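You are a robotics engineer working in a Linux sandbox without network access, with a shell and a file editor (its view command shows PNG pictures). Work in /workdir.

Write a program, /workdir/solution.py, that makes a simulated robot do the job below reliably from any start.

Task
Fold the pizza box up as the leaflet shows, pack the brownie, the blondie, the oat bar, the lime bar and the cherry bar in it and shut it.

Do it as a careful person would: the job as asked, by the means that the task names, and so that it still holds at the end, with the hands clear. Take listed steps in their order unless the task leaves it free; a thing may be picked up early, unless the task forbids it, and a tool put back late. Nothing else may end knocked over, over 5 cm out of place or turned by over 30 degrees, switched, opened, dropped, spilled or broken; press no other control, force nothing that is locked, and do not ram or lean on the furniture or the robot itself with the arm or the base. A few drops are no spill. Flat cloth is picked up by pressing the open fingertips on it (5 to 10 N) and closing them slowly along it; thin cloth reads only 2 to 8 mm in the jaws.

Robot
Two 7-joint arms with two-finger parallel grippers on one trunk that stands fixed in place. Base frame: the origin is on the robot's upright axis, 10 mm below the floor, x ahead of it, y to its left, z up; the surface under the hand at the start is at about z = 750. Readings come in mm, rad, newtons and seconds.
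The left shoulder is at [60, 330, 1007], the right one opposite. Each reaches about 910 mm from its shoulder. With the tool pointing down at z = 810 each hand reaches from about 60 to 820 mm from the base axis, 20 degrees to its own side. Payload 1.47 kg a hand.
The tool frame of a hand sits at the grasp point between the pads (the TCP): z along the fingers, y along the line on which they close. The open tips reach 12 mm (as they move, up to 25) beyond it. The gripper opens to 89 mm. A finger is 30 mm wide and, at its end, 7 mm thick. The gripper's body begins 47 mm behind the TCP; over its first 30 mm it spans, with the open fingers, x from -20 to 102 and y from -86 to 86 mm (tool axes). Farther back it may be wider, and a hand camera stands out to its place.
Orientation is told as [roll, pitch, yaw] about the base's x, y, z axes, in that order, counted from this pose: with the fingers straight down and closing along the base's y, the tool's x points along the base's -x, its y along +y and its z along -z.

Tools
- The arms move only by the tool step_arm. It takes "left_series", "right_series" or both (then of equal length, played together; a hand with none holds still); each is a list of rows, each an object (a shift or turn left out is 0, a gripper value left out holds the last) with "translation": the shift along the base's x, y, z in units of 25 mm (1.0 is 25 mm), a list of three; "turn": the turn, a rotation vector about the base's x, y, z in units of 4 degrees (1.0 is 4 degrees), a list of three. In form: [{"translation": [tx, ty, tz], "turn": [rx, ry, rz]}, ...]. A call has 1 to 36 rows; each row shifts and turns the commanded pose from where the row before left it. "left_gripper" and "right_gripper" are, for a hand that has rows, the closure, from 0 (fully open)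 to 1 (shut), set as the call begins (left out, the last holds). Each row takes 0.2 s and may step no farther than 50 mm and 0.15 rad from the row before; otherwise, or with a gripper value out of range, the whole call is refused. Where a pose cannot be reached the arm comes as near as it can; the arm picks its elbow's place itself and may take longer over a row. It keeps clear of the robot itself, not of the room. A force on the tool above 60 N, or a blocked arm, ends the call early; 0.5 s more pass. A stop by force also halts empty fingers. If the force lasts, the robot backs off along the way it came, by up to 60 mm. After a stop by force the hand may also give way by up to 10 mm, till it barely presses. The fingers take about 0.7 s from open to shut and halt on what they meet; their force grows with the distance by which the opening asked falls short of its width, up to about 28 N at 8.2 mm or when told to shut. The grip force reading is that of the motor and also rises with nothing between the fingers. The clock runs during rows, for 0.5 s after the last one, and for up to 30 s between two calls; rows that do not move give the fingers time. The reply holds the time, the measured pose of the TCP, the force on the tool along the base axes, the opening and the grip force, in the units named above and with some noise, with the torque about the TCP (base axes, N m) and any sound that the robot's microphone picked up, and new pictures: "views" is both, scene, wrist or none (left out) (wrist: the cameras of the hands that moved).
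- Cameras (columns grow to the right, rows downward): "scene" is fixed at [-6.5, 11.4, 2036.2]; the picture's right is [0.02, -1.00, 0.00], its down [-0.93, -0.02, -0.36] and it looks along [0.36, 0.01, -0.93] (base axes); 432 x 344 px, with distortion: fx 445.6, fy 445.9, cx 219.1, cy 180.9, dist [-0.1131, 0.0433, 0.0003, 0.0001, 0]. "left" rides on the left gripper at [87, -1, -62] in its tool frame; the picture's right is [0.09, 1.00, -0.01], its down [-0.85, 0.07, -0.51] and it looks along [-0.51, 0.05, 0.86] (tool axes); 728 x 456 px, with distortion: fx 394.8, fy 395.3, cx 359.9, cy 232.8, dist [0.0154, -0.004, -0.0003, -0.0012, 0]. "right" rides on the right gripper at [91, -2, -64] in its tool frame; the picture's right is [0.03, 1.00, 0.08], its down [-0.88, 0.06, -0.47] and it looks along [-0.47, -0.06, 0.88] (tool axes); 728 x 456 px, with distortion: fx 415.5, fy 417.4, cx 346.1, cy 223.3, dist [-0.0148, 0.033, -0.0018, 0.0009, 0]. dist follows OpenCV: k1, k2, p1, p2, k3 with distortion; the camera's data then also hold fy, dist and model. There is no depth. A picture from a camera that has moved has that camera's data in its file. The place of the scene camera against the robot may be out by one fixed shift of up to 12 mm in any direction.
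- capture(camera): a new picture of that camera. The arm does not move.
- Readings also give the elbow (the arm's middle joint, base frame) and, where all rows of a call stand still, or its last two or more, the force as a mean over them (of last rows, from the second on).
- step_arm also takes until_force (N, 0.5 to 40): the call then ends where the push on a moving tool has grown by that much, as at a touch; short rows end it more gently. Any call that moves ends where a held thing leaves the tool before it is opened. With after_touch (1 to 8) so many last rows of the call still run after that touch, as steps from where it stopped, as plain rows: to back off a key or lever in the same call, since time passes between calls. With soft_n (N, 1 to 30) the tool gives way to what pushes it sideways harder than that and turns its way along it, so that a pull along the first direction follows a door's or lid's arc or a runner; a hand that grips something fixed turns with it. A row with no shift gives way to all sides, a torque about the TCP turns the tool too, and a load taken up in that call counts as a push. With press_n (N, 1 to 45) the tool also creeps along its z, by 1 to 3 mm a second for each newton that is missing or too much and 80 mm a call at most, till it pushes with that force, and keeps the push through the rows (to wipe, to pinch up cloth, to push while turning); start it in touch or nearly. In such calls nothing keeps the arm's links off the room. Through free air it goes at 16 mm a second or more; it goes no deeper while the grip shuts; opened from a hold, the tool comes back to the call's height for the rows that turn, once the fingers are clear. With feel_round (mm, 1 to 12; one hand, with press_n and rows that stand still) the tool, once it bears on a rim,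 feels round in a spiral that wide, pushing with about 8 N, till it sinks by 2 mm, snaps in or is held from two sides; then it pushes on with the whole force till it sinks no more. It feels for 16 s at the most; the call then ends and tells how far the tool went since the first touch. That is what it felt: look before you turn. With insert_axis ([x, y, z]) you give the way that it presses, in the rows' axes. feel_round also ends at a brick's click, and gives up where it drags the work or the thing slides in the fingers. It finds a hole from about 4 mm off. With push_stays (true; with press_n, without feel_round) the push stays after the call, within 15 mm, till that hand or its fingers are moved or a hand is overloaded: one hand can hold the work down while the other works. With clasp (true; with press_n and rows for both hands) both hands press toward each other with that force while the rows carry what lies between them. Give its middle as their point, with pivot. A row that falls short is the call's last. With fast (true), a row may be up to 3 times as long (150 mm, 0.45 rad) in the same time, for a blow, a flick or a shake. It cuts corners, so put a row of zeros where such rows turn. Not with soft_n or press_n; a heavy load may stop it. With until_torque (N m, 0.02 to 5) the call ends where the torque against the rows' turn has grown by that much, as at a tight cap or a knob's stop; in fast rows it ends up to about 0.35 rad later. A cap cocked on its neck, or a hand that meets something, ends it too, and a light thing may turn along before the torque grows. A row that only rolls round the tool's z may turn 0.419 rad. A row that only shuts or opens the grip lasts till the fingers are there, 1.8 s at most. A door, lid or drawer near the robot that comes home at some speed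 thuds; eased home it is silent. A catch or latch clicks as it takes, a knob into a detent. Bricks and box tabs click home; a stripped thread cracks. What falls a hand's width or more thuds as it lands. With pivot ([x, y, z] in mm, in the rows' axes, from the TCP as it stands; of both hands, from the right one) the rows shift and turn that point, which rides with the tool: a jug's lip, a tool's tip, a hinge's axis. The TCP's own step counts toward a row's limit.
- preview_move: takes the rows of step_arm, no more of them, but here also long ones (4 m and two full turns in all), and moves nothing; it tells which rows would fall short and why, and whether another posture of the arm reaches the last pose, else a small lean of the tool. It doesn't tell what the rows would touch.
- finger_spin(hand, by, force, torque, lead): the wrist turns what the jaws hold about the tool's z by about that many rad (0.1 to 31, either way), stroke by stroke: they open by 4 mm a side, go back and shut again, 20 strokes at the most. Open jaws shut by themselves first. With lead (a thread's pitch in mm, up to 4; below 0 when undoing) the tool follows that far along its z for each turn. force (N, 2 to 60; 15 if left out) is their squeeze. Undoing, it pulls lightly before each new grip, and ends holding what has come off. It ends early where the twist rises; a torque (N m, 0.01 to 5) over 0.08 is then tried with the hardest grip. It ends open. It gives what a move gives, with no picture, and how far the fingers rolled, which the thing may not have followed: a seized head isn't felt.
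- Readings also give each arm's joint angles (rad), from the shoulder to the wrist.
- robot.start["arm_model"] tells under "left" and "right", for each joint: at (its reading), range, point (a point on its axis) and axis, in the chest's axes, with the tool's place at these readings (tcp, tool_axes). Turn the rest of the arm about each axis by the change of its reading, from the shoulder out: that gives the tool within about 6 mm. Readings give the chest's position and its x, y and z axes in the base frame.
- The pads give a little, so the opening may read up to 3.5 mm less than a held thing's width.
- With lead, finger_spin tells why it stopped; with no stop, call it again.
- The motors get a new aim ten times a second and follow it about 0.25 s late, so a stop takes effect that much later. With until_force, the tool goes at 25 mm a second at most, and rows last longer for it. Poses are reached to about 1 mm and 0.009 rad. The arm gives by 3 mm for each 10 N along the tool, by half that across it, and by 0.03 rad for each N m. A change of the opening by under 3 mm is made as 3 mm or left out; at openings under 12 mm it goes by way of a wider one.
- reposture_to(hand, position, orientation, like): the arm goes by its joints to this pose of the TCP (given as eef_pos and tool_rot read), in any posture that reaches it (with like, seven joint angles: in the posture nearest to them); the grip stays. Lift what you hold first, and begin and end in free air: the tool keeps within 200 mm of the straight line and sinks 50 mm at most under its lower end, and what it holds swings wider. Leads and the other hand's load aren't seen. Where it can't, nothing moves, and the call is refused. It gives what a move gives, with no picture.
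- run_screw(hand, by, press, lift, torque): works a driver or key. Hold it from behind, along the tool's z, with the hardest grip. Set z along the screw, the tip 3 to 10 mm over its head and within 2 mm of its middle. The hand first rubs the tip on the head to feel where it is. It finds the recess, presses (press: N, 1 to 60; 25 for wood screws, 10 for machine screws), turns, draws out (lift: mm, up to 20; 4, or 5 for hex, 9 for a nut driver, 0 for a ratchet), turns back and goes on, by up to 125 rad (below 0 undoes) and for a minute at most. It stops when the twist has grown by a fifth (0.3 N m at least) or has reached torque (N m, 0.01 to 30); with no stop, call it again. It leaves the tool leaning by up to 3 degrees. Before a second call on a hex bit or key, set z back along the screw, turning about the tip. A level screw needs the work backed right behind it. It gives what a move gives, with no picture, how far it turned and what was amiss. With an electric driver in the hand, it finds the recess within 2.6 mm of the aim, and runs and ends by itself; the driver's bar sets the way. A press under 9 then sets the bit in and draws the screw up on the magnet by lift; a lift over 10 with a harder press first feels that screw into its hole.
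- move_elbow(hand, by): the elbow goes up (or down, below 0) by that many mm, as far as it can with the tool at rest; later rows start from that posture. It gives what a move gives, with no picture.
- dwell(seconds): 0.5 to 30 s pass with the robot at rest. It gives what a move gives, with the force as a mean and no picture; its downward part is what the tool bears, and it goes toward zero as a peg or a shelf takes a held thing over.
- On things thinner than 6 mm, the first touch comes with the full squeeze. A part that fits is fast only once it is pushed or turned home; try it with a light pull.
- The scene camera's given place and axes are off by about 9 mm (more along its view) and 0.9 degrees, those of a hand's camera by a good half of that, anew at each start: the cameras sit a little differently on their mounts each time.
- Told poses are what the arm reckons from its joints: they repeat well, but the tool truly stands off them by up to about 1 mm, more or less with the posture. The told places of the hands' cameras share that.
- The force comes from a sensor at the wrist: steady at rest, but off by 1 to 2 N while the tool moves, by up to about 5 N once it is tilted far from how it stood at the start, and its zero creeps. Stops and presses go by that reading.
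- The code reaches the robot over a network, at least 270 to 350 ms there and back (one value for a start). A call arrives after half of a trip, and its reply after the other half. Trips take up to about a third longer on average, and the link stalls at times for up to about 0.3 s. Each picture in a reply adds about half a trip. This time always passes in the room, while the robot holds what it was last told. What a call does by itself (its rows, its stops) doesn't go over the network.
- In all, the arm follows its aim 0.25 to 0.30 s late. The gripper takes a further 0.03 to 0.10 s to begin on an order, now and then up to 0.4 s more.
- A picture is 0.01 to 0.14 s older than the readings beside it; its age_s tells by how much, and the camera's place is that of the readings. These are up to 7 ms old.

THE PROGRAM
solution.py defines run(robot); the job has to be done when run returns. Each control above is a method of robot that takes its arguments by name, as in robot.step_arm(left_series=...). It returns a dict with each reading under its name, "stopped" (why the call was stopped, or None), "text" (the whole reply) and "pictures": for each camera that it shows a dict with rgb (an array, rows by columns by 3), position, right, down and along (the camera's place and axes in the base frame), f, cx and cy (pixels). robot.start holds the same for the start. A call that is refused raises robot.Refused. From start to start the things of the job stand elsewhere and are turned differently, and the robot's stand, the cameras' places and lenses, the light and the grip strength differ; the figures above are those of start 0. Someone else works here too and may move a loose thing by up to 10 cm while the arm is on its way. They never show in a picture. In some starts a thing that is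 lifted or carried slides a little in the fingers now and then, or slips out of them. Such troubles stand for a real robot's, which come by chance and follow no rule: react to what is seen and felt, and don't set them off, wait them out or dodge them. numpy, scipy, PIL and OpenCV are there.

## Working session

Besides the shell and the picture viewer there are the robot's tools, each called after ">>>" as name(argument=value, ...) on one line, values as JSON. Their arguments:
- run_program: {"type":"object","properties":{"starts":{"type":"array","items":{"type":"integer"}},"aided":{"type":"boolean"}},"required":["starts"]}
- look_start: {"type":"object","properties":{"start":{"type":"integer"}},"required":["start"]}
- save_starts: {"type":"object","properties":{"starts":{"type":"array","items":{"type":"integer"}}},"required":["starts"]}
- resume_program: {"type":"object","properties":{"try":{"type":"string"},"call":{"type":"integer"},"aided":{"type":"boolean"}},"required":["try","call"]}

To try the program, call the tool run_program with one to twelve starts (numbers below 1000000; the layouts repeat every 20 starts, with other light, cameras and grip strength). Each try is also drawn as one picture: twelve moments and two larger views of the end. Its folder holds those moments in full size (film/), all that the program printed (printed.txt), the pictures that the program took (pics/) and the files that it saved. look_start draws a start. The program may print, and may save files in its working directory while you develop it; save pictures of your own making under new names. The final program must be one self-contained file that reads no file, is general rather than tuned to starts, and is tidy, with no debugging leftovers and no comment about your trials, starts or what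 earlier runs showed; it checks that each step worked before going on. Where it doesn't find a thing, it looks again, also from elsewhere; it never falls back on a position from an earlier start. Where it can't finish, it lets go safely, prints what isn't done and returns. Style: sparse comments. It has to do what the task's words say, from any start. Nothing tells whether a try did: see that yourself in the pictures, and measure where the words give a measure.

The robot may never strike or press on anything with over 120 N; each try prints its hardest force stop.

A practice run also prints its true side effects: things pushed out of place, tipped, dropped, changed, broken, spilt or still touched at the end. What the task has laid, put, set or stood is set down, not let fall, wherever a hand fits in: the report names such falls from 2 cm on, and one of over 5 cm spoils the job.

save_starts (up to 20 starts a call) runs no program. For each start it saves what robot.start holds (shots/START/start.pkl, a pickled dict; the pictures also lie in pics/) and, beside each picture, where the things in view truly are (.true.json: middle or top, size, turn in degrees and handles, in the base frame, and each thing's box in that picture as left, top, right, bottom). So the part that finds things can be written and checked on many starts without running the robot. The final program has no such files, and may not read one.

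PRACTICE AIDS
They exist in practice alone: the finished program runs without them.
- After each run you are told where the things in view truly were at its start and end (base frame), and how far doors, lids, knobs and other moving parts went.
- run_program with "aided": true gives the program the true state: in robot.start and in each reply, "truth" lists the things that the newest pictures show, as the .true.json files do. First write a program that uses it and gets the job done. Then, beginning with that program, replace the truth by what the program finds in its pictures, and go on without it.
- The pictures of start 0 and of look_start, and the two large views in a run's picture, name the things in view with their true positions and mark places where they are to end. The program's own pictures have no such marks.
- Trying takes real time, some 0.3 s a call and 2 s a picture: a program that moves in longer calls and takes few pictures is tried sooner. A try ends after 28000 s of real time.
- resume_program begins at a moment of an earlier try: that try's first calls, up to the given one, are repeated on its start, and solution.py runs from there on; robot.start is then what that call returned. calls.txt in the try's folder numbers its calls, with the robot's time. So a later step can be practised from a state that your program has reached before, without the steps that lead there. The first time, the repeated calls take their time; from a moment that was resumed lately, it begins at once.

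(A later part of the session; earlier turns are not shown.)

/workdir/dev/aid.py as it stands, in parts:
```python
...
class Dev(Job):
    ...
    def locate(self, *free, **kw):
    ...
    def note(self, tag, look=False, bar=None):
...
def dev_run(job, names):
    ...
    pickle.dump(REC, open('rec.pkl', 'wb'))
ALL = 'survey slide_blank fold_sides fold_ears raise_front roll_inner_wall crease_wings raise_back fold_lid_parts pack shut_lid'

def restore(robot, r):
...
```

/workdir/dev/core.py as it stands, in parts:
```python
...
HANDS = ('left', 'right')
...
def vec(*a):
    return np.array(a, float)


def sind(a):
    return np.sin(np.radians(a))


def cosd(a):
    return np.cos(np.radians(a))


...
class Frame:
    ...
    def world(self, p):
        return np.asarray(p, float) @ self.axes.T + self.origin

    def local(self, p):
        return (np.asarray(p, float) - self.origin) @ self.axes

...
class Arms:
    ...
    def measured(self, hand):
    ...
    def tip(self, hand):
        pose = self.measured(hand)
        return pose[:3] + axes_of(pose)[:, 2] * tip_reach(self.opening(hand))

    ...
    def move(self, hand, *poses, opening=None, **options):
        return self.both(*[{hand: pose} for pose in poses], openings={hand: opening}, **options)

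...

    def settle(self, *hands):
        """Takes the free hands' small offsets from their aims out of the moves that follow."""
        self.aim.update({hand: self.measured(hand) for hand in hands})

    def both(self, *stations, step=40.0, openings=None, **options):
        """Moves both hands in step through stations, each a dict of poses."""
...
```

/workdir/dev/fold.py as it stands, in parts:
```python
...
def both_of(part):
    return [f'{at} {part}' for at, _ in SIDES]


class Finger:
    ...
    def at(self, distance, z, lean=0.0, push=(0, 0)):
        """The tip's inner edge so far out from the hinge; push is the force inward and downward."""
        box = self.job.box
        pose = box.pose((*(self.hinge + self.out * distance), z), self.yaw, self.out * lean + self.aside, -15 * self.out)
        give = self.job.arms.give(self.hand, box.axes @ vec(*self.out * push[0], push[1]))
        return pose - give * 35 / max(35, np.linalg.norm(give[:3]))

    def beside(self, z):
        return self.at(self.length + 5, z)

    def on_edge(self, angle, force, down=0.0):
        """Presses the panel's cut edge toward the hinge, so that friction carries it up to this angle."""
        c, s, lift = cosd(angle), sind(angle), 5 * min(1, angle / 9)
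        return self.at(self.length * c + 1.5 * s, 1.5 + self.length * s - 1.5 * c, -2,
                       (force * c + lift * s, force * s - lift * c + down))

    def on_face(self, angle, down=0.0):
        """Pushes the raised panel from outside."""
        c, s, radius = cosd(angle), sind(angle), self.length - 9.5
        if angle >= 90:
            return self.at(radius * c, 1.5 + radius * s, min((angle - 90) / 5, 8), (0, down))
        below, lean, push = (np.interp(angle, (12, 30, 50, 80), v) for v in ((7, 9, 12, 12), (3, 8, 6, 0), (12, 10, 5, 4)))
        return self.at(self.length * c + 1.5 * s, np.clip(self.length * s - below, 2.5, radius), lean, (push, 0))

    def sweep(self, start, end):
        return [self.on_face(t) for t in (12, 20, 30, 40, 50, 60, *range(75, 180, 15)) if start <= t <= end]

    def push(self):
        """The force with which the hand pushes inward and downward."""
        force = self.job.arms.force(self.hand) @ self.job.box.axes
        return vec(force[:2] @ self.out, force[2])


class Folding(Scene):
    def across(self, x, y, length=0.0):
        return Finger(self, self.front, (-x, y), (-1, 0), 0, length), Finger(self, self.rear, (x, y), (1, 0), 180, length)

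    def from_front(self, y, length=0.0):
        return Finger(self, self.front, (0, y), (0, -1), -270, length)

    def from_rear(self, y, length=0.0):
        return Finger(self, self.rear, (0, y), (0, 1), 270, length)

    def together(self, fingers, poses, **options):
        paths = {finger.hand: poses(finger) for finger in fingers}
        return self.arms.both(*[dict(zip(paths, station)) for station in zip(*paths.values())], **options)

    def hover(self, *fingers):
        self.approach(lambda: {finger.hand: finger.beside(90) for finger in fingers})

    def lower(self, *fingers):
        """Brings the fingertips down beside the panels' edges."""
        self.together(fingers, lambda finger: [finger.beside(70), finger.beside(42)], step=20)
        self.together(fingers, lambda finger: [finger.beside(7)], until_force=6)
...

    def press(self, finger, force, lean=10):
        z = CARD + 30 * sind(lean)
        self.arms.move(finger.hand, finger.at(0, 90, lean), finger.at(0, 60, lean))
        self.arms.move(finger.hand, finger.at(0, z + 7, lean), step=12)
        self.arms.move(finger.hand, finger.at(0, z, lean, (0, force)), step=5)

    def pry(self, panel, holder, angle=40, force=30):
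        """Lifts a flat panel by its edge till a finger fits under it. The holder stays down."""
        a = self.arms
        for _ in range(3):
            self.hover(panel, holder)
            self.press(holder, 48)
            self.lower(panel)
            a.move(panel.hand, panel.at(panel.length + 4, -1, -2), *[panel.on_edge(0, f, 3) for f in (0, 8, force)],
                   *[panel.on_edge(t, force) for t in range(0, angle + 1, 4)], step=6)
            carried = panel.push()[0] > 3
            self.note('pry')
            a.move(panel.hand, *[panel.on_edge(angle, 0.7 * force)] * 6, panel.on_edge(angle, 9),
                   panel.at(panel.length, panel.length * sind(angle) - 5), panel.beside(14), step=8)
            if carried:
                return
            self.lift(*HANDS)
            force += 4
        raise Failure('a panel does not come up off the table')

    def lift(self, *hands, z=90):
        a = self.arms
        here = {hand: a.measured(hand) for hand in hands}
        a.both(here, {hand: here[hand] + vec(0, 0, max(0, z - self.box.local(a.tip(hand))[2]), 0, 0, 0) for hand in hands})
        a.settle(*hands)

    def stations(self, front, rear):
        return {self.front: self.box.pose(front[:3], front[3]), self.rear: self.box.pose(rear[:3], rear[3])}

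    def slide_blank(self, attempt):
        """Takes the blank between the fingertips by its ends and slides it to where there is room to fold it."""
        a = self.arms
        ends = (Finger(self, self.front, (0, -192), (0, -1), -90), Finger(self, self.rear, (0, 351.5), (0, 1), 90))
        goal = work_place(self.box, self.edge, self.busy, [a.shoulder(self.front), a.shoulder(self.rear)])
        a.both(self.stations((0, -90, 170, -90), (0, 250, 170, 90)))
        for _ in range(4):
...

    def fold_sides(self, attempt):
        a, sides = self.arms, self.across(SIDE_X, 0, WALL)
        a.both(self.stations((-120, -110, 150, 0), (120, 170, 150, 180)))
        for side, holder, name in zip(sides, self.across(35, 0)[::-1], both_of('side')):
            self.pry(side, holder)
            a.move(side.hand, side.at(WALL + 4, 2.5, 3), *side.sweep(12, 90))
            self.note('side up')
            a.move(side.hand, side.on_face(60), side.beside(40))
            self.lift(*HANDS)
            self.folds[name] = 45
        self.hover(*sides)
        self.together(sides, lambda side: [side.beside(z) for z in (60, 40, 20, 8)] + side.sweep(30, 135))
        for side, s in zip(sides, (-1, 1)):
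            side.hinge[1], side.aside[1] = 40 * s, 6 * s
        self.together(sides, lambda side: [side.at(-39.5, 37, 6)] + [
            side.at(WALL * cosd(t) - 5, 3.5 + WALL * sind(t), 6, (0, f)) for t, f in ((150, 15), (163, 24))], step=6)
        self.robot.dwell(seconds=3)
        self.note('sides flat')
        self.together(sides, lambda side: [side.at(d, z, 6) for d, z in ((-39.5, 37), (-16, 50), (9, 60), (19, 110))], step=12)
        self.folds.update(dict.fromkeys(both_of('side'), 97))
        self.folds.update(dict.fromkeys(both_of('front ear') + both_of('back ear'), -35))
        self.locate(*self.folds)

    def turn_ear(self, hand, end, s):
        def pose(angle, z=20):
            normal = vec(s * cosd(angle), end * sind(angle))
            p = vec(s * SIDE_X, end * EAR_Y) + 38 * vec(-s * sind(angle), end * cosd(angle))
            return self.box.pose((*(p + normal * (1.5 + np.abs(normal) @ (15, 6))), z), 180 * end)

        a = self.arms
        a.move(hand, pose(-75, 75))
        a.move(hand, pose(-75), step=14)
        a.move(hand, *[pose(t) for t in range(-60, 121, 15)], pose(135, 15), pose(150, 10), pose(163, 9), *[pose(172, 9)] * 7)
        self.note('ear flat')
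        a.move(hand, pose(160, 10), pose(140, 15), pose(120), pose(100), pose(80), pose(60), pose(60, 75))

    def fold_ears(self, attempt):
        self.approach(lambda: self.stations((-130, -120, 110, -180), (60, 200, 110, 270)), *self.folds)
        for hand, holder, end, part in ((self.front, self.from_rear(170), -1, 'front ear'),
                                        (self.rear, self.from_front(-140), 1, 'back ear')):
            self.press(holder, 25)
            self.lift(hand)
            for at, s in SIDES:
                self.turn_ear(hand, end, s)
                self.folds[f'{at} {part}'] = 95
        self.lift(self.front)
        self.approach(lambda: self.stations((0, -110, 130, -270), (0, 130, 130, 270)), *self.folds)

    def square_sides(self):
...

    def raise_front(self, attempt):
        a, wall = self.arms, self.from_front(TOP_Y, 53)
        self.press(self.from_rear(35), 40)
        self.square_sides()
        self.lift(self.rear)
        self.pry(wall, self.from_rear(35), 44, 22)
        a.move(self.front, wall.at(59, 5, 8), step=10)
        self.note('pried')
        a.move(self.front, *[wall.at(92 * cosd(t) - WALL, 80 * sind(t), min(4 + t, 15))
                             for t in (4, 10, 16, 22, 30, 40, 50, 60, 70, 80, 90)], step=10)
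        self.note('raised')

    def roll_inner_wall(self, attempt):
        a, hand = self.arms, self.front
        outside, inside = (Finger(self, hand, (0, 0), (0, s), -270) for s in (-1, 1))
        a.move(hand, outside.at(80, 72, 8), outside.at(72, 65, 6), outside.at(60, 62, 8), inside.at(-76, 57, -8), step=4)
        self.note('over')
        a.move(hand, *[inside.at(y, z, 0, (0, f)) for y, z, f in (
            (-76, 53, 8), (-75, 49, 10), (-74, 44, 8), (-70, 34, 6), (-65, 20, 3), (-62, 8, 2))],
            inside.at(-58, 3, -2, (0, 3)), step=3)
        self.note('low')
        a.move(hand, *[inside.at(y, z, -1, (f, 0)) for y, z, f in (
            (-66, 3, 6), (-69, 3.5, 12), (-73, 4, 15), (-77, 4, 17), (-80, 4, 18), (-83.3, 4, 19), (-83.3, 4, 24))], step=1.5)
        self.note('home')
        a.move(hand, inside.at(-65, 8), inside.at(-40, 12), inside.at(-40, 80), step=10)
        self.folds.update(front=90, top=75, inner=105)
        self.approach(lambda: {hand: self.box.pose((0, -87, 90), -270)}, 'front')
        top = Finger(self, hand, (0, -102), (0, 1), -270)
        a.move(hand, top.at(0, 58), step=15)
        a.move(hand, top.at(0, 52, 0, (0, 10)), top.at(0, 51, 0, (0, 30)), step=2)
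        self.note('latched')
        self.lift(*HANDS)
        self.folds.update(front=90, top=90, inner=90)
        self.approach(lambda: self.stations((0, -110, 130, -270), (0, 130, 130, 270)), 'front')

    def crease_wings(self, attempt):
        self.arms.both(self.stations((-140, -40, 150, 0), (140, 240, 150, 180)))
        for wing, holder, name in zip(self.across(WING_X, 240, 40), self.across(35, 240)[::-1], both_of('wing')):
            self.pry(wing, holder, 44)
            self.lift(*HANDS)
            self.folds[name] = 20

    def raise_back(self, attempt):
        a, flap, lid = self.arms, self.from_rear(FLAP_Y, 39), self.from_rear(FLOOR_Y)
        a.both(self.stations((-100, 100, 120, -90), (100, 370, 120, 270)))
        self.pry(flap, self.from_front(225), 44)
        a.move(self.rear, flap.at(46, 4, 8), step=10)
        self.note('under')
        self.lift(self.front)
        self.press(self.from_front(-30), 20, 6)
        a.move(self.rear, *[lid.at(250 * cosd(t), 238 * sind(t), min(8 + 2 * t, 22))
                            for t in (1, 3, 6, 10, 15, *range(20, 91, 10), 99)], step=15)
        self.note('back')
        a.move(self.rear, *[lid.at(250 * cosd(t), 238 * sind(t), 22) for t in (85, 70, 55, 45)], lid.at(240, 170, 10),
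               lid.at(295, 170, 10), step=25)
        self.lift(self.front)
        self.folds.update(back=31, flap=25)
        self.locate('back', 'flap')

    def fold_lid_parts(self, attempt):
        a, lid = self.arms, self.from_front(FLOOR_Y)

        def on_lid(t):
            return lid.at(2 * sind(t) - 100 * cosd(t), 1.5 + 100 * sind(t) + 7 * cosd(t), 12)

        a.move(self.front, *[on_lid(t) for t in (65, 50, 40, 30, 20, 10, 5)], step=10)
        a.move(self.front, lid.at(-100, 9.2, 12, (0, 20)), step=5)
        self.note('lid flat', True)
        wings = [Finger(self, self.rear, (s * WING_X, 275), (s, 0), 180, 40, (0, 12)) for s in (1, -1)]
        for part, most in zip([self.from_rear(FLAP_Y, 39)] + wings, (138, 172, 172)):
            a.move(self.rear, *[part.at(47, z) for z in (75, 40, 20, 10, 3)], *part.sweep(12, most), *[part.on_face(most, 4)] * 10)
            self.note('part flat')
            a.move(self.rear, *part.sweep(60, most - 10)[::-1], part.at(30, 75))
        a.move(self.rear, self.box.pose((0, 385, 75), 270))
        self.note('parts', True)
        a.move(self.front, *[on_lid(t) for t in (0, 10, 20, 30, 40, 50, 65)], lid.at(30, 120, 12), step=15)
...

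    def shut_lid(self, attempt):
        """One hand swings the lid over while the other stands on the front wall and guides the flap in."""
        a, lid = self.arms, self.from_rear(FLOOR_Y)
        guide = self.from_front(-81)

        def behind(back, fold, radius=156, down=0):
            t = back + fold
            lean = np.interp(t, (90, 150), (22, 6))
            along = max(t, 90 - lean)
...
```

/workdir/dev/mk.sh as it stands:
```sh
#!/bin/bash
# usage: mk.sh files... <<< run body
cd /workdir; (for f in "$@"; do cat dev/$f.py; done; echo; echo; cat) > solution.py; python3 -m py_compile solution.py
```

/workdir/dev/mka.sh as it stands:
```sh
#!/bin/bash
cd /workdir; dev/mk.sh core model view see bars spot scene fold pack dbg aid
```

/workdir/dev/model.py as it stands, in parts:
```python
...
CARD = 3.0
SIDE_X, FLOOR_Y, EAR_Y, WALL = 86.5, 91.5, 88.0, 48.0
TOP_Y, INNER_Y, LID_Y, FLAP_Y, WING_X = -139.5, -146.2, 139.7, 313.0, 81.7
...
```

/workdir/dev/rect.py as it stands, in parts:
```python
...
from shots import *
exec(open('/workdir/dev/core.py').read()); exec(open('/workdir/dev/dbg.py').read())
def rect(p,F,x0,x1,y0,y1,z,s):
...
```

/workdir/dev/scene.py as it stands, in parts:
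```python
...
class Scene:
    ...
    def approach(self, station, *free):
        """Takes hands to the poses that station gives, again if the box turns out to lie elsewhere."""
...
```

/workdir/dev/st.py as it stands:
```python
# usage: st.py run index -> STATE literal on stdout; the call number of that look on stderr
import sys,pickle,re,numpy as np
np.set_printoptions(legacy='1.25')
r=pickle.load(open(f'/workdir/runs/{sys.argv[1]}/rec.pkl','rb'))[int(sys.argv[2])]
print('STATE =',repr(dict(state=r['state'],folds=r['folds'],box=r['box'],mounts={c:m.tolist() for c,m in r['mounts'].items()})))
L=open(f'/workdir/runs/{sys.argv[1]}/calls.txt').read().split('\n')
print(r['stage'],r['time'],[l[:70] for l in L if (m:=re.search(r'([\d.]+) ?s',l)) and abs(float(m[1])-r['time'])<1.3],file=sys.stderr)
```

```bash
cd /workdir
python3 - <<'EOF'
import re
p='/workdir/dev/fold.py'; s=open(p).read()
def cut(s,a,b): 
    i=s.index(a); j=s.index(b,i); return i,j
i,j=cut(s,'    def press(self, finger','    def lift(')
s=s[:i]+'''    def press(self, finger, force, lean=10):
        z = CARD + 30 * sind(lean)
        self.arms.move(finger.hand, finger.at(0, 90, lean), finger.at(0, 60, lean))
        self.arms.move(finger.hand, finger.at(0, z + 7, lean), step=12)
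        self.arms.move(finger.hand, finger.at(0, z, lean, (0, 0.7 * force)), step=5)
        self.arms.bear(finger.hand, force)

    def pry(self, panels, angle, force, holder=None):
        """Lifts flat panels by their edges till a finger fits under them. Tells whether they came along."""
        a = self.arms
        self.lower(*panels)
        self.together(panels, lambda panel: [panel.at(panel.length + 4, -1, -2), panel.on_edge(0, 0, 3), panel.on_edge(0, 5, 3)], step=4)
        self.note('edge')
        loaded = {panel.hand: panel.on_edge(0, force, 3) for panel in panels}
        if holder:
            loaded[holder.hand] = a.aim[holder.hand] - holder.give((force / 2, 0))
        a.both(loaded, step=4)
        self.note('loaded')
        self.together(panels, lambda panel: [panel.on_edge(t, force * np.interp(t, (14, 32), (1, 0.9 if holder else 0.75)))
                                             for t in np.linspace(0, angle, 15)], step=8)
        carried = min(panel.push()[0] for panel in panels) > 3
        self.note('pry')
        self.together(panels, lambda panel: [panel.on_edge(angle, 0.7 * force)] * 6 + [
            panel.on_edge(angle, 0.3 * force), panel.at(panel.length, panel.length * sind(angle) - 5), panel.beside(14)], step=8)
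        self.note('released')
        return carried

    def crease(self, pair):
        force = min(40, *(35 / np.linalg.norm(panel.give((1, 0))[:3]) for panel in pair))
        self.hover(*pair)
        self.pry(pair, 42, force)

    def flatten(self, pair, start, most, force):
        """Folds two opposite panels over as far as they go, so that they spring back no farther than upright."""
        self.together(pair, lambda panel: panel.sweep(start, most - 5) + [panel.on_face(most, force)], step=8)
        self.robot.dwell(seconds=3)
        self.note('flat')
        self.together(pair, lambda panel: panel.sweep(90, most - 5)[::-1] + [panel.at(12, 45)], step=12)

'''+s[j:]
i,j=cut(s,'    def fold_sides(','    def turn_ear(')
s=s[:i]+'''    def fold_sides(self, attempt):
        sides = self.across(SIDE_X, 0, WALL)
        self.arms.both(self.stations((-120, -110, 150, 0), (120, 170, 150, 180)))
        self.crease(sides)
        self.together(sides, lambda side: [side.at(WALL + 4, 2.5, 3)], step=5)
        self.flatten(sides, 12, 163, 27)
        self.lift(*HANDS, z=110)
        self.folds.update(dict.fromkeys(both_of('side'), 97))
        self.folds.update(dict.fromkeys(both_of('front ear') + both_of('back ear'), -35))
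        self.locate(*self.folds)

'''+s[j:]
s=s.replace('''        give = self.job.arms.give(self.hand, box.axes @ vec(*self.out * push[0], push[1]))
        return pose - give * 35 / max(35, np.linalg.norm(give[:3]))
''','''        give = self.give(push)
        return pose - give * 36 / max(36, np.linalg.norm(give[:3]))

    def give(self, push):
        return self.job.arms.give(self.hand, self.job.box.axes @ vec(*self.out * push[0], push[1]))
''')
s=s.replace("self.from_rear(170), -1","self.from_rear(55), -1").replace("self.from_front(-140), 1","self.from_front(-55), 1").replace("self.press(holder, 25)\n            self.lift(hand)","self.lift(hand)\n            self.arms.move(hand, self.box.pose((-100, 150 * end, 90), 180 * end))\n            self.press(holder, 40)")
open(p,'w').write(s)
p='/workdir/dev/core.py'; s=open(p).read()
s=s.replace('''    def settle(self''','''    def bear(self, hand, force):
        """Corrects the aim of a hand that presses down, so that it does so with this force."""
        here = self.measured(hand)
        lag = here - self.aim[hand] + self.give(hand, vec(0, 0, force - self.force(hand)[2]))
        self.move(hand, here - lag * 33 / max(33, np.linalg.norm(lag[:3])), step=5)

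    def settle(self''')
open(p,'w').write(s)
EOF
(python3 dev/st.py 076_start21 6 2>/dev/null; cat <<'EOF'
def run(robot):
    dev_run(restore(robot, STATE), 'fold_sides fold_ears')
EOF
) | dev/mka.sh
```

```text
(no output)
```

>>> resume_program(try="076_start21", call=37, aided=true)

```text
start 21: the program ran to its end; ended at 110 s after 20 calls; force stops 1, the hardest at 66 N; side effects: bake box is still touched; bake box left side is still touched; picture: runs/080_start21/film.png
truly, at the start (base frame, mm): pizza box middle [460.0, -171.0, 744.0], turned 29.0 degrees; brownie middle [628.0, -67.0, 766.0], turned 58.0 degrees; pizza box inside top [459.0, -169.0, 745.0], turned 29.0 degrees; blondie middle [602.0, 72.0, 765.0], turned 26.0 degrees; oat bar middle [655.0, -141.0, 765.0], turned 152.0 degrees; lime bar middle [612.0, 2.0, 766.0], turned 169.0 degrees; cherry bar middle [575.0, 146.0, 766.0], turned 109.0 degrees; pizza box right lid wing middle [438.0, 79.0, 744.0], turned to 0.0 degrees (shut 90.0, open 0.0); pizza box lid flap middle [300.0, 121.0, 744.0], turned to 0.0 degrees (shut 90.0, open 0.0); pizza box lid middle [351.0, 28.0, 744.0], turned to 0.0 degrees (shut 90.0, open 0.0); pizza box left side middle [362.0, -224.0, 744.0], turned to 0.0 degrees (shut 90.0, open 0.0); pizza box back wall middle [404.0, -69.0, 744.0], turned to -0.0 degrees (shut 90.0, open 0.0); pizza box right back ear middle [501.0, -17.0, 744.0], turned to 0.0 degrees (shut 90.0, open 0.0); pizza box front wall middle [515.0, -272.0, 744.0], turned to -0.0 degrees (shut 90.0, open 0.0); pizza box left back ear middle [307.0, -123.0, 744.0], turned to 0.0 degrees (shut 90.0, open 0.0); pizza box left front ear middle [419.0, -327.0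, 744.0], turned to -0.0 degrees (shut 90.0, open 0.0)
truly, at the end (base frame, mm): pizza box middle [379.0, -88.0, 744.0], turned 6.0 degrees; brownie middle [628.0, -67.0, 766.0], turned 58.0 degrees; pizza box inside top [379.0, -86.0, 745.0], turned 6.0 degrees; blondie middle [602.0, 72.0, 765.0], turned 26.0 degrees; oat bar middle [655.0, -141.0, 765.0], turned 152.0 degrees; lime bar middle [612.0, 2.0, 766.0], turned 169.0 degrees; cherry bar middle [575.0, 146.0, 766.0], turned 109.0 degrees; pizza box right side middle [489.0, -77.0, 750.0], turned to 14.0 degrees (shut 90.0, open 0.0); pizza box left side middle [311.0, -95.0, 760.0], turned to 137.3 degrees (shut 90.0, open 0.0); pizza box right front ear middle [501.0, -194.0, 750.0], turned to -0.2 degrees (shut 90.0, open 0.0); pizza box left front ear middle [321.0, -212.0, 763.0], turned to -6.0 degrees (shut 90.0, open 0.0); pizza box left back ear middle [297.0, 19.0, 762.0], turned to -5.9 degrees (shut 90.0, open 0.0); pizza box right back ear middle [477.0, 38.0, 750.0], turned to -0.1 degrees (shut 90.0, open 0.0); pizza box front wall middle [391.0, -203.0, 744.0], turned to 0.0 degrees (shut 90.0, open 0.0); pizza box back wall middle [367.0, 27.0, 744.0], turned to 0.0 degrees (shut 90.0, open 0.0); pizza box wall top middle [394.0, -230.0, 744.0], turned to 0.1 degrees (shut 90.0, open 0.0)
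truly, parts that move: pizza box right lid wing turns from 90 (shut) to 0 (open) degrees: 0 at the start, 0 to 0 on the way, -0 at the end; pizza box lid flap turns from 90 (shut) to 0 (open) degrees: 0 at the start, 0 to 0 on the way, 0 at the end; pizza box lid turns from 90 (shut) to 0 (open) degrees: 0 at the start, 0 to 0 on the way, 0 at the end; pizza box left side turns from 90 (shut) to 0 (open) degrees: 0 at the start, 0 to 137.4 on the way, 137.3 at the end; pizza box back wall turns from 90 (shut) to 0 (open) degrees: -0 at the start, -0 to -0 on the way, 0 at the end; pizza box right back ear turns from 90 (shut) to 0 (open) degrees: 0 at the start, -0.1 to 0 on the way, -0.1 at the end; pizza box front wall turns from 90 (shut) to 0 (open) degrees: -0 at the start, -0 to 0.4 on the way, 0 at the end; pizza box left back ear turns from 90 (shut) to 0 (open) degrees: 0 at the start, -5.9 to 0 on the way, -5.9 at the end
fold_sides
  L0 t=82 ok 0.97 moved 1.7 err [0.3 0. ] 0.1 
  edge [-150.2    0.1    0.3] F[-5  0  0] [149.1   0.2   0.4] F[5 0 3]  
  loaded [-149.     0.3    0.3] F[-39   0   1] [149.6   0.2   0.5] F[38  0  4]  
  pry [-135.8    1.4   35.8] F[-25  -1  19] [137.5   2.5  30.5] F[27  0 15] Ls=48 Rs=39 
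  released [-154.9   -0.3   14.3] F[0 0 0] [155.6   0.8  14.8] F[0 0 0] Ls=22 Rs=18 
FAILED Failure('stopped in row 25 (right hand): the force on the tool passed its limit at 66 N (the readings are from after the stop); the commanded pose is now the measured one') [('dev_run', 1238), ('fold_sides', 868), ('flatten', 824), ('together', 779), ('both', 158), ('play', 129)] []
  failed [-57.1   6.8  35.1] F[ 0 -1  5] [64.6  3.7  5.1] F[0 1 0] Ls=137 Rs=14 Lfe=-6 Lbe=-6
```

```bash
cd /workdir
python3 - <<'EOF'
p='/workdir/dev/fold.py'; s=open(p).read()
def cut(s,a,b): 
    i=s.index(a); j=s.index(b,i); return i,j
i,j=cut(s,'    def flatten(','    def lift(')
s=s[:i]+'''    def fold_over(self, panel, most, force):
        """Folds a raised panel far over and lets the crease set, since it springs back nearly half way."""
        a = self.arms
        a.move(panel.hand, *panel.sweep(12, most - 5), panel.on_face(most, force), step=8)
        self.robot.dwell(seconds=2.5)
        self.note('flat', True)
        a.move(panel.hand, *panel.sweep(60, most - 5)[::-1], panel.at(30, 75), step=15)

    def fold_in(self, panel, holder, most, force):
        self.press(holder, 42)
        self.lift(panel.hand, z=70)
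        self.arms.move(panel.hand, *[panel.at(panel.length + 7, z, 3) for z in (70, 40, 20, 10, 5, 2.5)])
        self.fold_over(panel, most, force)

'''+s[j:]
i,j=cut(s,'        self.together(sides, lambda side: [side.at(WALL + 4','        self.lift(*HANDS, z=110)')
s=s[:i]+'''        for side, holder in zip(sides, self.across(35, 0)[::-1]):
            self.lift(holder.hand)
            self.fold_in(side, holder, 163, 27)
'''+s[j:]
open(p,'w').write(s)
EOF
(python3 dev/st.py 076_start21 6 2>/dev/null; cat <<'EOF'
def run(robot):
    dev_run(restore(robot, STATE), 'fold_sides fold_ears')
EOF
) | dev/mka.sh
```

```text
(no output)
```

>>> resume_program(try="076_start21", call=37, aided=true)

```text
start 21: the program ran to its end; ended at 245 s after 86 calls; force stops 0; side effects: none; picture: runs/081_start21/film.png
truly, at the start (base frame, mm): pizza box middle [460.0, -171.0, 744.0], turned 29.0 degrees; brownie middle [628.0, -67.0, 766.0], turned 58.0 degrees; pizza box inside top [459.0, -169.0, 745.0], turned 29.0 degrees; blondie middle [602.0, 72.0, 765.0], turned 26.0 degrees; oat bar middle [655.0, -141.0, 765.0], turned 152.0 degrees; lime bar middle [612.0, 2.0, 766.0], turned 169.0 degrees; cherry bar middle [575.0, 146.0, 766.0], turned 109.0 degrees; pizza box right lid wing middle [438.0, 79.0, 744.0], turned to 0.0 degrees (shut 90.0, open 0.0); pizza box lid flap middle [300.0, 121.0, 744.0], turned to 0.0 degrees (shut 90.0, open 0.0); pizza box lid middle [351.0, 28.0, 744.0], turned to 0.0 degrees (shut 90.0, open 0.0); pizza box left side middle [362.0, -224.0, 744.0], turned to 0.0 degrees (shut 90.0, open 0.0); pizza box back wall middle [404.0, -69.0, 744.0], turned to -0.0 degrees (shut 90.0, open 0.0); pizza box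 right back ear middle [501.0, -17.0, 744.0], turned to 0.0 degrees (shut 90.0, open 0.0); pizza box front wall middle [515.0, -272.0, 744.0], turned to -0.0 degrees (shut 90.0, open 0.0); pizza box left back ear middle [307.0, -123.0, 744.0], turned to 0.0 degrees (shut 90.0, open 0.0); pizza box left front ear middle [419.0, -327.0, 744.0], turned to -0.0 degrees (shut 90.0, open 0.0)
truly, at the end (base frame, mm): pizza box middle [391.0, -94.0, 744.0], turned 6.0 degrees; brownie middle [628.0, -67.0, 766.0], turned 58.0 degrees; pizza box inside top [391.0, -92.0, 746.0], turned 6.0 degrees; blondie middle [602.0, 72.0, 765.0], turned 26.0 degrees; oat bar middle [655.0, -141.0, 765.0], turned 152.0 degrees; lime bar middle [612.0, 2.0, 766.0], turned 169.0 degrees; cherry bar middle [575.0, 146.0, 766.0], turned 109.0 degrees; pizza box right front ear middle [457.0, -173.0, 768.0], turned to 93.9 degrees (shut 90.0, open 0.0); pizza box left front ear middle [341.0, -184.0, 770.0], turned to 97.1 degrees (shut 90.0, open 0.0); pizza box right back ear middle [441.0, -2.0, 768.0], turned to 94.8 degrees (shut 90.0, open 0.0); pizza box left back ear middle [321.0, -15.0, 770.0], turned to 95.5 degrees (shut 90.0, open 0.0); pizza box front wall middle [403.0, -209.0, 744.0], turned to 0.0 degrees (shut 90.0, open 0.0); pizza box back wall middle [378.0, 21.0, 744.0], turned to -0.1 degrees (shut 90.0, open 0.0); pizza box wall top middle [406.0, -236.0, 744.0], turned to 0.2 degrees (shut 90.0, open 0.0); pizza box inner wall middle [409.0, -263.0, 744.0], turned to 0.1 degrees (shut 90.0, open 0.0); pizza box lid middle [366.0, 131.0, 744.0], turned to 0.0 degrees (shut 90.0, open 0.0)
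truly, parts that move: pizza box right lid wing turns from 90 (shut) to 0 (open) degrees: 0 at the start, 0 to 0 on the way, 0 at the end; pizza box lid flap turns from 90 (shut) to 0 (open) degrees: 0 at the start, 0 to 0 on the way, 0 at the end; pizza box lid turns from 90 (shut) to 0 (open) degrees: 0 at the start, -0.1 to 0 on the way, 0 at the end; pizza box left side turns from 90 (shut) to 0 (open) degrees: 0 at the start, 0 to 160.6 on the way, 86.4 at the end; pizza box back wall turns from 90 (shut) to 0 (open) degrees: -0 at the start, -0.1 to 0.1 on the way, -0.1 at the end; pizza box right back ear turns from 90 (shut) to 0 (open) degrees: 0 at the start, -78.9 to 171.4 on the way, 94.8 at the end; pizza box front wall turns from 90 (shut) to 0 (open) degrees: -0 at the start, -0 to 0.4 on the way, 0 at the end; pizza box left back ear turns from 90 (shut) to 0 (open) degrees: 0 at the start, -77.6 to 172 on the way, 95.5 at the end
fold_sides
  L0 t=82 ok 0.97 moved 1.7 err [ 0.4 -0. ] 0.1 
  edge [-149.4   -0.4    0.3] F[-6  1  3] [149.8   0.3   0.4] F[6 1 4]  
  loaded [-148.5   -0.2    0.2] F[-39   0   3] [150.    0.7   0.5] F[38  2  6]  
  pry [-137.    -0.3   34. ] F[-27  -2  18] [138.    2.9  30.6] F[28  2 15] Ls=45 Rs=39 
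  released [-154.2   -0.3   13.5] F[0 0 0] [155.1   0.9  14.4] F[0 0 0] Ls=21 Rs=17 
  flat [-66.2  -0.3  10.5] F[-4  2 22] [53.8  0.2  4.4] F[ 4 -1 38] Ls=161 Lfe=-78 Lbe=-78 
  flat [-55.2   0.4   3.9] F[-6 -1 45] [67.6 -0.4 12.2] F[ 6  0 31] Ls=94 Rs=162 Lfe=-43 Rfe=-79 Lbe=-43 Rbe=-79 
  L3 t=155 ok 0.68 moved 6.0 err [0.8 0.3] -0.1 Rs=95 Rfe=-44 Rbe=-44
fold_ears
  L4 t=162 ok 0.73 moved 1.8 err [-0.2 -0.1] -0.1 
  ear flat [-64.  -53.4   9.8] F[ 1 -1  1] [-2.6 73.4  4.4] F[-1 -1 41] Ls=84 Lfe=172 
  ear flat [ 63.7 -53.1   8.8] F[-1  0  0] [-2.4 73.6  4.4] F[-1  0 41] Rs=90 Lfe=97 Rfe=170 
  ear flat [ -1.2 -69.8   4.1] F[-1  1 38] [-64.3  52.6   9.4] F[2 0 0] Ls=86 Rfe=94 Lbe=172 
  ear flat [ -1.1 -69.8   4.1] F[-1  1 38] [63.1 52.1  9.1] F[0 0 0] Rbe=171 
  L5 t=244 ok 0.85 moved 4.1 err [-0.3  0.6] -0.1 Lbe=96 Rbe=95
```

```bash
cd /workdir && python3 - <<'EOF'
p='/workdir/dev/fold.py'; s=open(p).read()
def cut(s,a,b): 
    i=s.index(a); j=s.index(b,i); return i,j
i,j=cut(s,'    def raise_front(','        a.move(self.front, wall.at(59')
s=s[:i]+'''    def raise_front(self, attempt):
        a, wall, holder = self.arms, self.from_front(TOP_Y, 53), self.from_rear(35)
        self.press(holder, 48)
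        self.square_sides()
        self.hover(wall)
        self.pry([wall], 44, 21, holder)
'''+s[j:]
i,j=cut(s,"        a.move(hand, *[inside.at(y, z, -1, (f, 0)) for y, z, f in (","        a.move(hand, inside.at(-65, 8)")
s=s[:i]+'''        held = a.tip(self.rear)
        a.move(hand, inside.at(-66, 3, -1, (6, 0)), inside.at(-69, 3.5, -1, (10, 0)), step=1.5)
        for push in (0, 8, 16, 24):
            a.move(hand, inside.at(-83.3, 4, -1, (push, 0)), step=1.5)
            self.note('home')
            if self.box.local(a.tip(hand) + held - a.tip(self.rear))[1] < -67.5:
                break
'''+s[j:]
i,j=cut(s,'    def crease_wings(','    def shut_lid(')
s=s[:i]+'''    def crease_wings(self, attempt):
        self.arms.both(self.stations((-140, -40, 150, 0), (140, 240, 150, 180)))
        self.crease(self.across(WING_X, 240, 40))
        self.lift(*HANDS)
        self.folds.update(dict.fromkeys(both_of('wing'), 20))

    def raise_back(self, attempt):
        a, lid, back, holder = self.arms, self.from_rear(LID_Y, 212), self.from_rear(FLOOR_Y), self.from_front(-30)
        a.both(self.stations((-100, 0, 130, -90), (100, 370, 120, 270)))
        self.hover(lid, holder)
        self.press(holder, 42, 6)
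        self.pry([lid], 24, 12, holder)
        a.move(self.rear, lid.at(219, 4, 8), step=10)
        self.note('under', True)
        a.move(self.rear, *[back.at(250 * cosd(t), 238 * sind(t), min(8 + 2 * t, 22))
                            for t in (1, 3, 6, 10, 15, *range(20, 101, 10), 104)], step=15)
        self.note('back', True)
        a.move(self.rear, *[back.at(250 * cosd(t), 238 * sind(t), 22) for t in (85, 70, 55, 45)], back.at(240, 170, 10),
               back.at(295, 170, 10), step=25)
        self.folds.update(back=31, lid=8)
        self.locate('back', 'lid', *both_of('wing'))

    def fold_flap(self, attempt):
        """Presses the lid down so that the flap lands on a leaning finger, which then folds it over."""
        a, flap, back, holder = self.arms, self.from_rear(FLAP_Y, 39), self.from_rear(FLOOR_Y), self.from_front(208)
        a.move(self.rear, back.at(280, 250), back.at(140, 250),
               *[back.at(215 * cosd(t) - 30, 5 + 215 * sind(t), 8) for t in (55, 45, 35, 25, 15, 6)], step=25)
        a.move(self.rear, back.at(185, 8, 8), step=8)
        self.note('lid down', True)
        a.move(self.front, a.measured(self.front), self.from_front(0).at(0, 170, 10), holder.at(0, 170, 10), step=20)
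        self.press(holder, 8)
        a.move(self.rear, back.at(190, 90, 8), flap.at(60, 70, 22))
        a.move(self.front, holder.at(0, 20, 10), step=4)
        a.move(self.rear, flap.at(50, 25, 22), flap.at(32, 13, 22), step=10)
        self.note('die', True)
        a.move(self.front, holder.at(0, 8.2, 10, (0, 34)), step=3)
        a.bear(self.front, 44)
        self.note('stamped', True)
        a.move(self.rear, *flap.sweep(30, 135), flap.on_face(138, 4), step=8)
        self.robot.dwell(seconds=1.5)
        self.note('flat', True)
        a.move(self.rear, *flap.sweep(60, 130)[::-1], flap.at(30, 75), step=15)
        self.folds.update(flap=77)

    def fold_wings(self, attempt):
        a = self.arms
        near, far = self.across(WING_X, 245, 40)
        a.move(self.rear, far.at(-40, 110))
        self.press(self.across(32, 265)[1], 42)
        self.lift(self.front, z=130)
        a.move(self.front, near.at(47, 130))
        self.fold_in(near, self.across(32, 265)[1], 170, 10, False)
        self.fold_in(far, self.across(32, 215)[0], 170, 10)
        self.lift(self.rear, z=240)
        lid = self.across(32, 215)[0]
        a.move(self.front, *[lid.at(0, z, 10) - np.r_[self.box.axes[:, 1] * z / 2, 0, 0, 0] for z in (9, 130)], step=12)
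        self.folds.update(dict.fromkeys(both_of('wing'), 96), back=22, lid=3)
        self.lift(self.front, z=200)
        self.approach(lambda: self.stations((0, -40, 200, -270), (0, 300, 280, 270)), 'back', 'lid', 'flap', *both_of('wing'))

'''+s[j:]
s=s.replace('''    def fold_in(self, panel, holder, most, force):
        self.press(holder, 42)
''','''    def fold_in(self, panel, holder, most, force, press=True):
        if press:
            self.press(holder, 42)
''')
open(p,'w').write(s)
EOF
sed -i 's/raise_back fold_lid_parts pack/raise_back fold_flap fold_wings pack/' dev/aid.py
(python3 dev/st.py 081_start21 5; cat <<'EOF'
def run(robot):
    dev_run(restore(robot, STATE), 'raise_front roll_inner_wall crease_wings raise_back')
EOF
) | dev/mka.sh
```

```text
fold_ears 243.8 ['120 243.8 s step_arm', '121 244.1 s capture', '122 244.6 s capture', '123 245.1 s capture']
```

>>> resume_program(try="081_start21", call=120, aided=true)

```text
start 21: the program ran to its end; ended at 330 s after 55 calls; force stops 0; side effects: none; picture: runs/082_start21/film.png
truly, at the start (base frame, mm): pizza box middle [460.0, -171.0, 744.0], turned 29.0 degrees; brownie middle [628.0, -67.0, 766.0], turned 58.0 degrees; pizza box inside top [459.0, -169.0, 745.0], turned 29.0 degrees; blondie middle [602.0, 72.0, 765.0], turned 26.0 degrees; oat bar middle [655.0, -141.0, 765.0], turned 152.0 degrees; lime bar middle [612.0, 2.0, 766.0], turned 169.0 degrees; cherry bar middle [575.0, 146.0, 766.0], turned 109.0 degrees; pizza box right lid wing middle [438.0, 79.0, 744.0], turned to 0.0 degrees (shut 90.0, open 0.0); pizza box lid flap middle [300.0, 121.0, 744.0], turned to 0.0 degrees (shut 90.0, open 0.0); pizza box lid middle [351.0, 28.0, 744.0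], turned to 0.0 degrees (shut 90.0, open 0.0); pizza box left side middle [362.0, -224.0, 744.0], turned to 0.0 degrees (shut 90.0, open 0.0); pizza box back wall middle [404.0, -69.0, 744.0], turned to -0.0 degrees (shut 90.0, open 0.0); pizza box right back ear middle [501.0, -17.0, 744.0], turned to 0.0 degrees (shut 90.0, open 0.0); pizza box front wall middle [515.0, -272.0, 744.0], turned to -0.0 degrees (shut 90.0, open 0.0); pizza box left back ear middle [307.0, -123.0, 744.0], turned to 0.0 degrees (shut 90.0, open 0.0); pizza box left front ear middle [419.0, -327.0, 744.0], turned to -0.0 degrees (shut 90.0, open 0.0)
truly, at the end (base frame, mm): pizza box middle [393.0, -99.0, 744.0], turned 7.0 degrees; brownie middle [628.0, -67.0, 766.0], turned 58.0 degrees; pizza box inside top [392.0, -97.0, 746.0], turned 7.0 degrees; blondie middle [602.0, 72.0, 765.0], turned 26.0 degrees; oat bar middle [655.0, -141.0, 765.0], turned 152.0 degrees; lime bar middle [612.0, 2.0, 766.0], turned 169.0 degrees; cherry bar middle [575.0, 146.0, 766.0], turned 109.0 degrees; pizza box inner wall middle [405.0, -197.0, 797.0], turned to 53.7 degrees (shut 90.0, open 0.0); pizza box wall top middle [408.0, -219.0, 785.0], turned to 53.5 degrees (shut 90.0, open 0.0); pizza box front wall middle [407.0, -205.0, 763.0], turned to 50.7 degrees (shut 90.0, open 0.0); pizza box left front ear middle [347.0, -190.0, 767.0], turned to 98.5 degrees (shut 90.0, open 0.0); pizza box right front ear middle [460.0, -177.0, 767.0], turned to 95.4 degrees (shut 90.0, open 0.0); pizza box right back ear middle [440.0, -6.0, 767.0], turned to 94.6 degrees (shut 90.0, open 0.0); pizza box left back ear middle [323.0, -22.0, 767.0], turned to 95.3 degrees (shut 90.0, open 0.0); pizza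 box back wall middle [378.0, 16.0, 744.0], turned to 0.3 degrees (shut 90.0, open 0.0); pizza box lid middle [363.0, 125.0, 744.0], turned to -0.4 degrees (shut 90.0, open 0.0)
truly, parts that move: pizza box right lid wing turns from 90 (shut) to 0 (open) degrees: 0 at the start, 0 to 0 on the way, 0 at the end; pizza box lid flap turns from 90 (shut) to 0 (open) degrees: 0 at the start, 0 to 0 on the way, 0 at the end; pizza box lid turns from 90 (shut) to 0 (open) degrees: 0 at the start, -0.4 to 0 on the way, -0.4 at the end; pizza box left side turns from 90 (shut) to 0 (open) degrees: 0 at the start, 0 to 160.6 on the way, 92 at the end; pizza box back wall turns from 90 (shut) to 0 (open) degrees: -0 at the start, -0.1 to 0.5 on the way, 0.3 at the end; pizza box right back ear turns from 90 (shut) to 0 (open) degrees: 0 at the start, -78.9 to 171.4 on the way, 94.6 at the end; pizza box front wall turns from 90 (shut) to 0 (open) degrees: -0 at the start, -0 to 90.8 on the way, 50.7 at the end; pizza box left back ear turns from 90 (shut) to 0 (open) degrees: 0 at the start, -77.6 to 172 on the way, 95.3 at the end
raise_front
  L0 t=263 ok 0.93 moved 9.9 err [-0.1  0.2] -0.1 Ls=92 Rs=92 Lfe=97 Rfe=94 Lbe=95 Rbe=95
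  L1 t=266 ok 0.91 moved 0.6 err [ 0.1 -0.3] -0.1 
  edge [  -0.4 -207.5    0.3] F[ 0 -4  2] [-1.6 50.1  4. ] F[ 3  1 43]  
  loaded [  -0.8 -206.1    0. ] F[  0 -18   2] [-2.  51.2  4. ] F[ 1 14 46]  
  pry [  -1.3 -189.3   36.5] F[  1 -10   6] [-2. 51.  4.] F[ 1 13 45] wt=17 iw=34 
  released [   0.5 -213.5   14.6] F[0 0 0] [-3.6 44.8  4.2] F[ 2  4 40] wt=4 iw=15 
  pried [   0.1 -213.3    3.1] F[0 1 0] [-3.7 44.8  4.2] F[ 2  4 41]  
  raised [  -0.3 -107.1   76.2] F[ 0 -1  1] [-3.7 44.6  4.2] F[ 1  3 40] fw=82 wt=11 iw=23 
roll_inner_wall
  over [  0.9 -61.5  59.9] F[ 0 -1  3] [-3.8 44.6  4.2] F[ 2  3 40] Rfe=98 fw=91 wt=47 iw=33 
  low [ -0.5 -44.6   3.4] F[ 1 -1  3] [-3.9 43.6  4.6] F[ 1  3 40] Lfe=90 Rfe=90 fw=88 wt=94 iw=45 
  home [ -1.7 -64.2   4. ] F[ 0 10  0] [-4.8 38.6  4.7] F[ 1 -6 36] iw=67 
  home [ -1.5 -69.4   3.8] F[-1  8  2] [-4.8 38.5  4.7] F[ 2 -7 35] wt=80 iw=87 
  home [ -1.4 -75.2   3.4] F[0 8 2] [-4.8 38.5  4.7] F[ 2 -6 35] wt=71 iw=104 
  L2 t=316 ok 0.52 moved 23.6 err [ -1.2 -16.4] -0.2 fw=50 wt=56 iw=54
  latched [  0.8 -84.5  49.7] F[-6  1 35] [-1.1 49.1  4.3] F[ 3 -1 37] fw=56 wt=45 iw=77 
  L3 t=326 ok 0.52 moved 3.5 err [ 0.6 -0.5] -0.0 Lfe=98 Rfe=95 fw=51 wt=54 iw=54
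FAILED Failure("truth says roll_inner_wall failed {'Ls': 92.0, 'Rs': 91.9, 'Lfe': 98.5, 'Rfe': 95.4, 'Lbe': 95.4, 'Rbe': 94.7, 'wt': 53.5, 'iw': 53.7, 'fw': 50.7}") [('dev_run', 1267)] []
  failed
```

```bash
cd /workdir && python3 - <<'EOF'
p='/workdir/dev/fold.py'; s=open(p).read()
def cut(s,a,b): 
    i=s.index(a); j=s.index(b,i); return i,j
i,j=cut(s,"        held = a.tip(self.rear)","        a.move(hand, inside.at(-65, 8)")
s=s[:i]+'''        a.move(hand, inside.at(-66, 3, -1, (6, 0)), inside.at(-69, 3.5, -1, (10, 0)), inside.at(-80, 4, -1), step=1.5)
        gaps = [np.inf]
        for _ in range(7):
            self.follow()
            gaps.append(self.box.local(a.tip(hand))[1] + 68.3)
            self.note('home %.1f' % gaps[-1])
            if gaps[-1] < 3 and gaps[-2] - gaps[-1] < 1:
                break
            a.move(hand, inside.at(gaps[-1] - 85, 4, -1, (min(40, inside.push()[0] + 3), 0)), step=1.5)
'''+s[j:]
s=s.replace('''        self.arms.bear(finger.hand, force)

''','''        self.arms.bear(finger.hand, force)
        self.anchor = finger.hand, self.box.local(self.arms.tip(finger.hand))

    def follow(self):
        """Shifts the box's frame by as much as the finger that holds it down has been pushed aside."""
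        hand, spot = self.anchor
        self.box.origin[:2] += (self.arms.tip(hand) - self.box.world(spot))[:2]

''')
s=s.replace('''        if holder:
            loaded[holder.hand] = a.aim[holder.hand] - holder.give((force / 2, 0))
''','''        rest = dict(a.aim)
        if holder:
            loaded[holder.hand] = rest[holder.hand] - holder.give((force / 2, 0))
''')
s=s.replace('''        self.note('released')
''','''        if holder:
            a.move(holder.hand, rest[holder.hand], step=4)
            self.follow()
        self.note('released')
''')
s=s.replace('''        self.press(holder, 48)
        self.square_sides()
        self.hover(wall)
''','''        self.press(holder, 48)
        self.square_sides()
        self.hover(wall)
        self.anchor = holder.hand, self.box.local(a.tip(holder.hand))
''')
open(p,'w').write(s)
EOF
(python3 dev/st.py 081_start21 5; cat <<'EOF'
def run(robot):
    dev_run(restore(robot, STATE), 'raise_front roll_inner_wall crease_wings raise_back')
EOF
) | dev/mka.sh
```

```text
fold_ears 243.8 ['120 243.8 s step_arm', '121 244.1 s capture', '122 244.6 s capture', '123 245.1 s capture']
```

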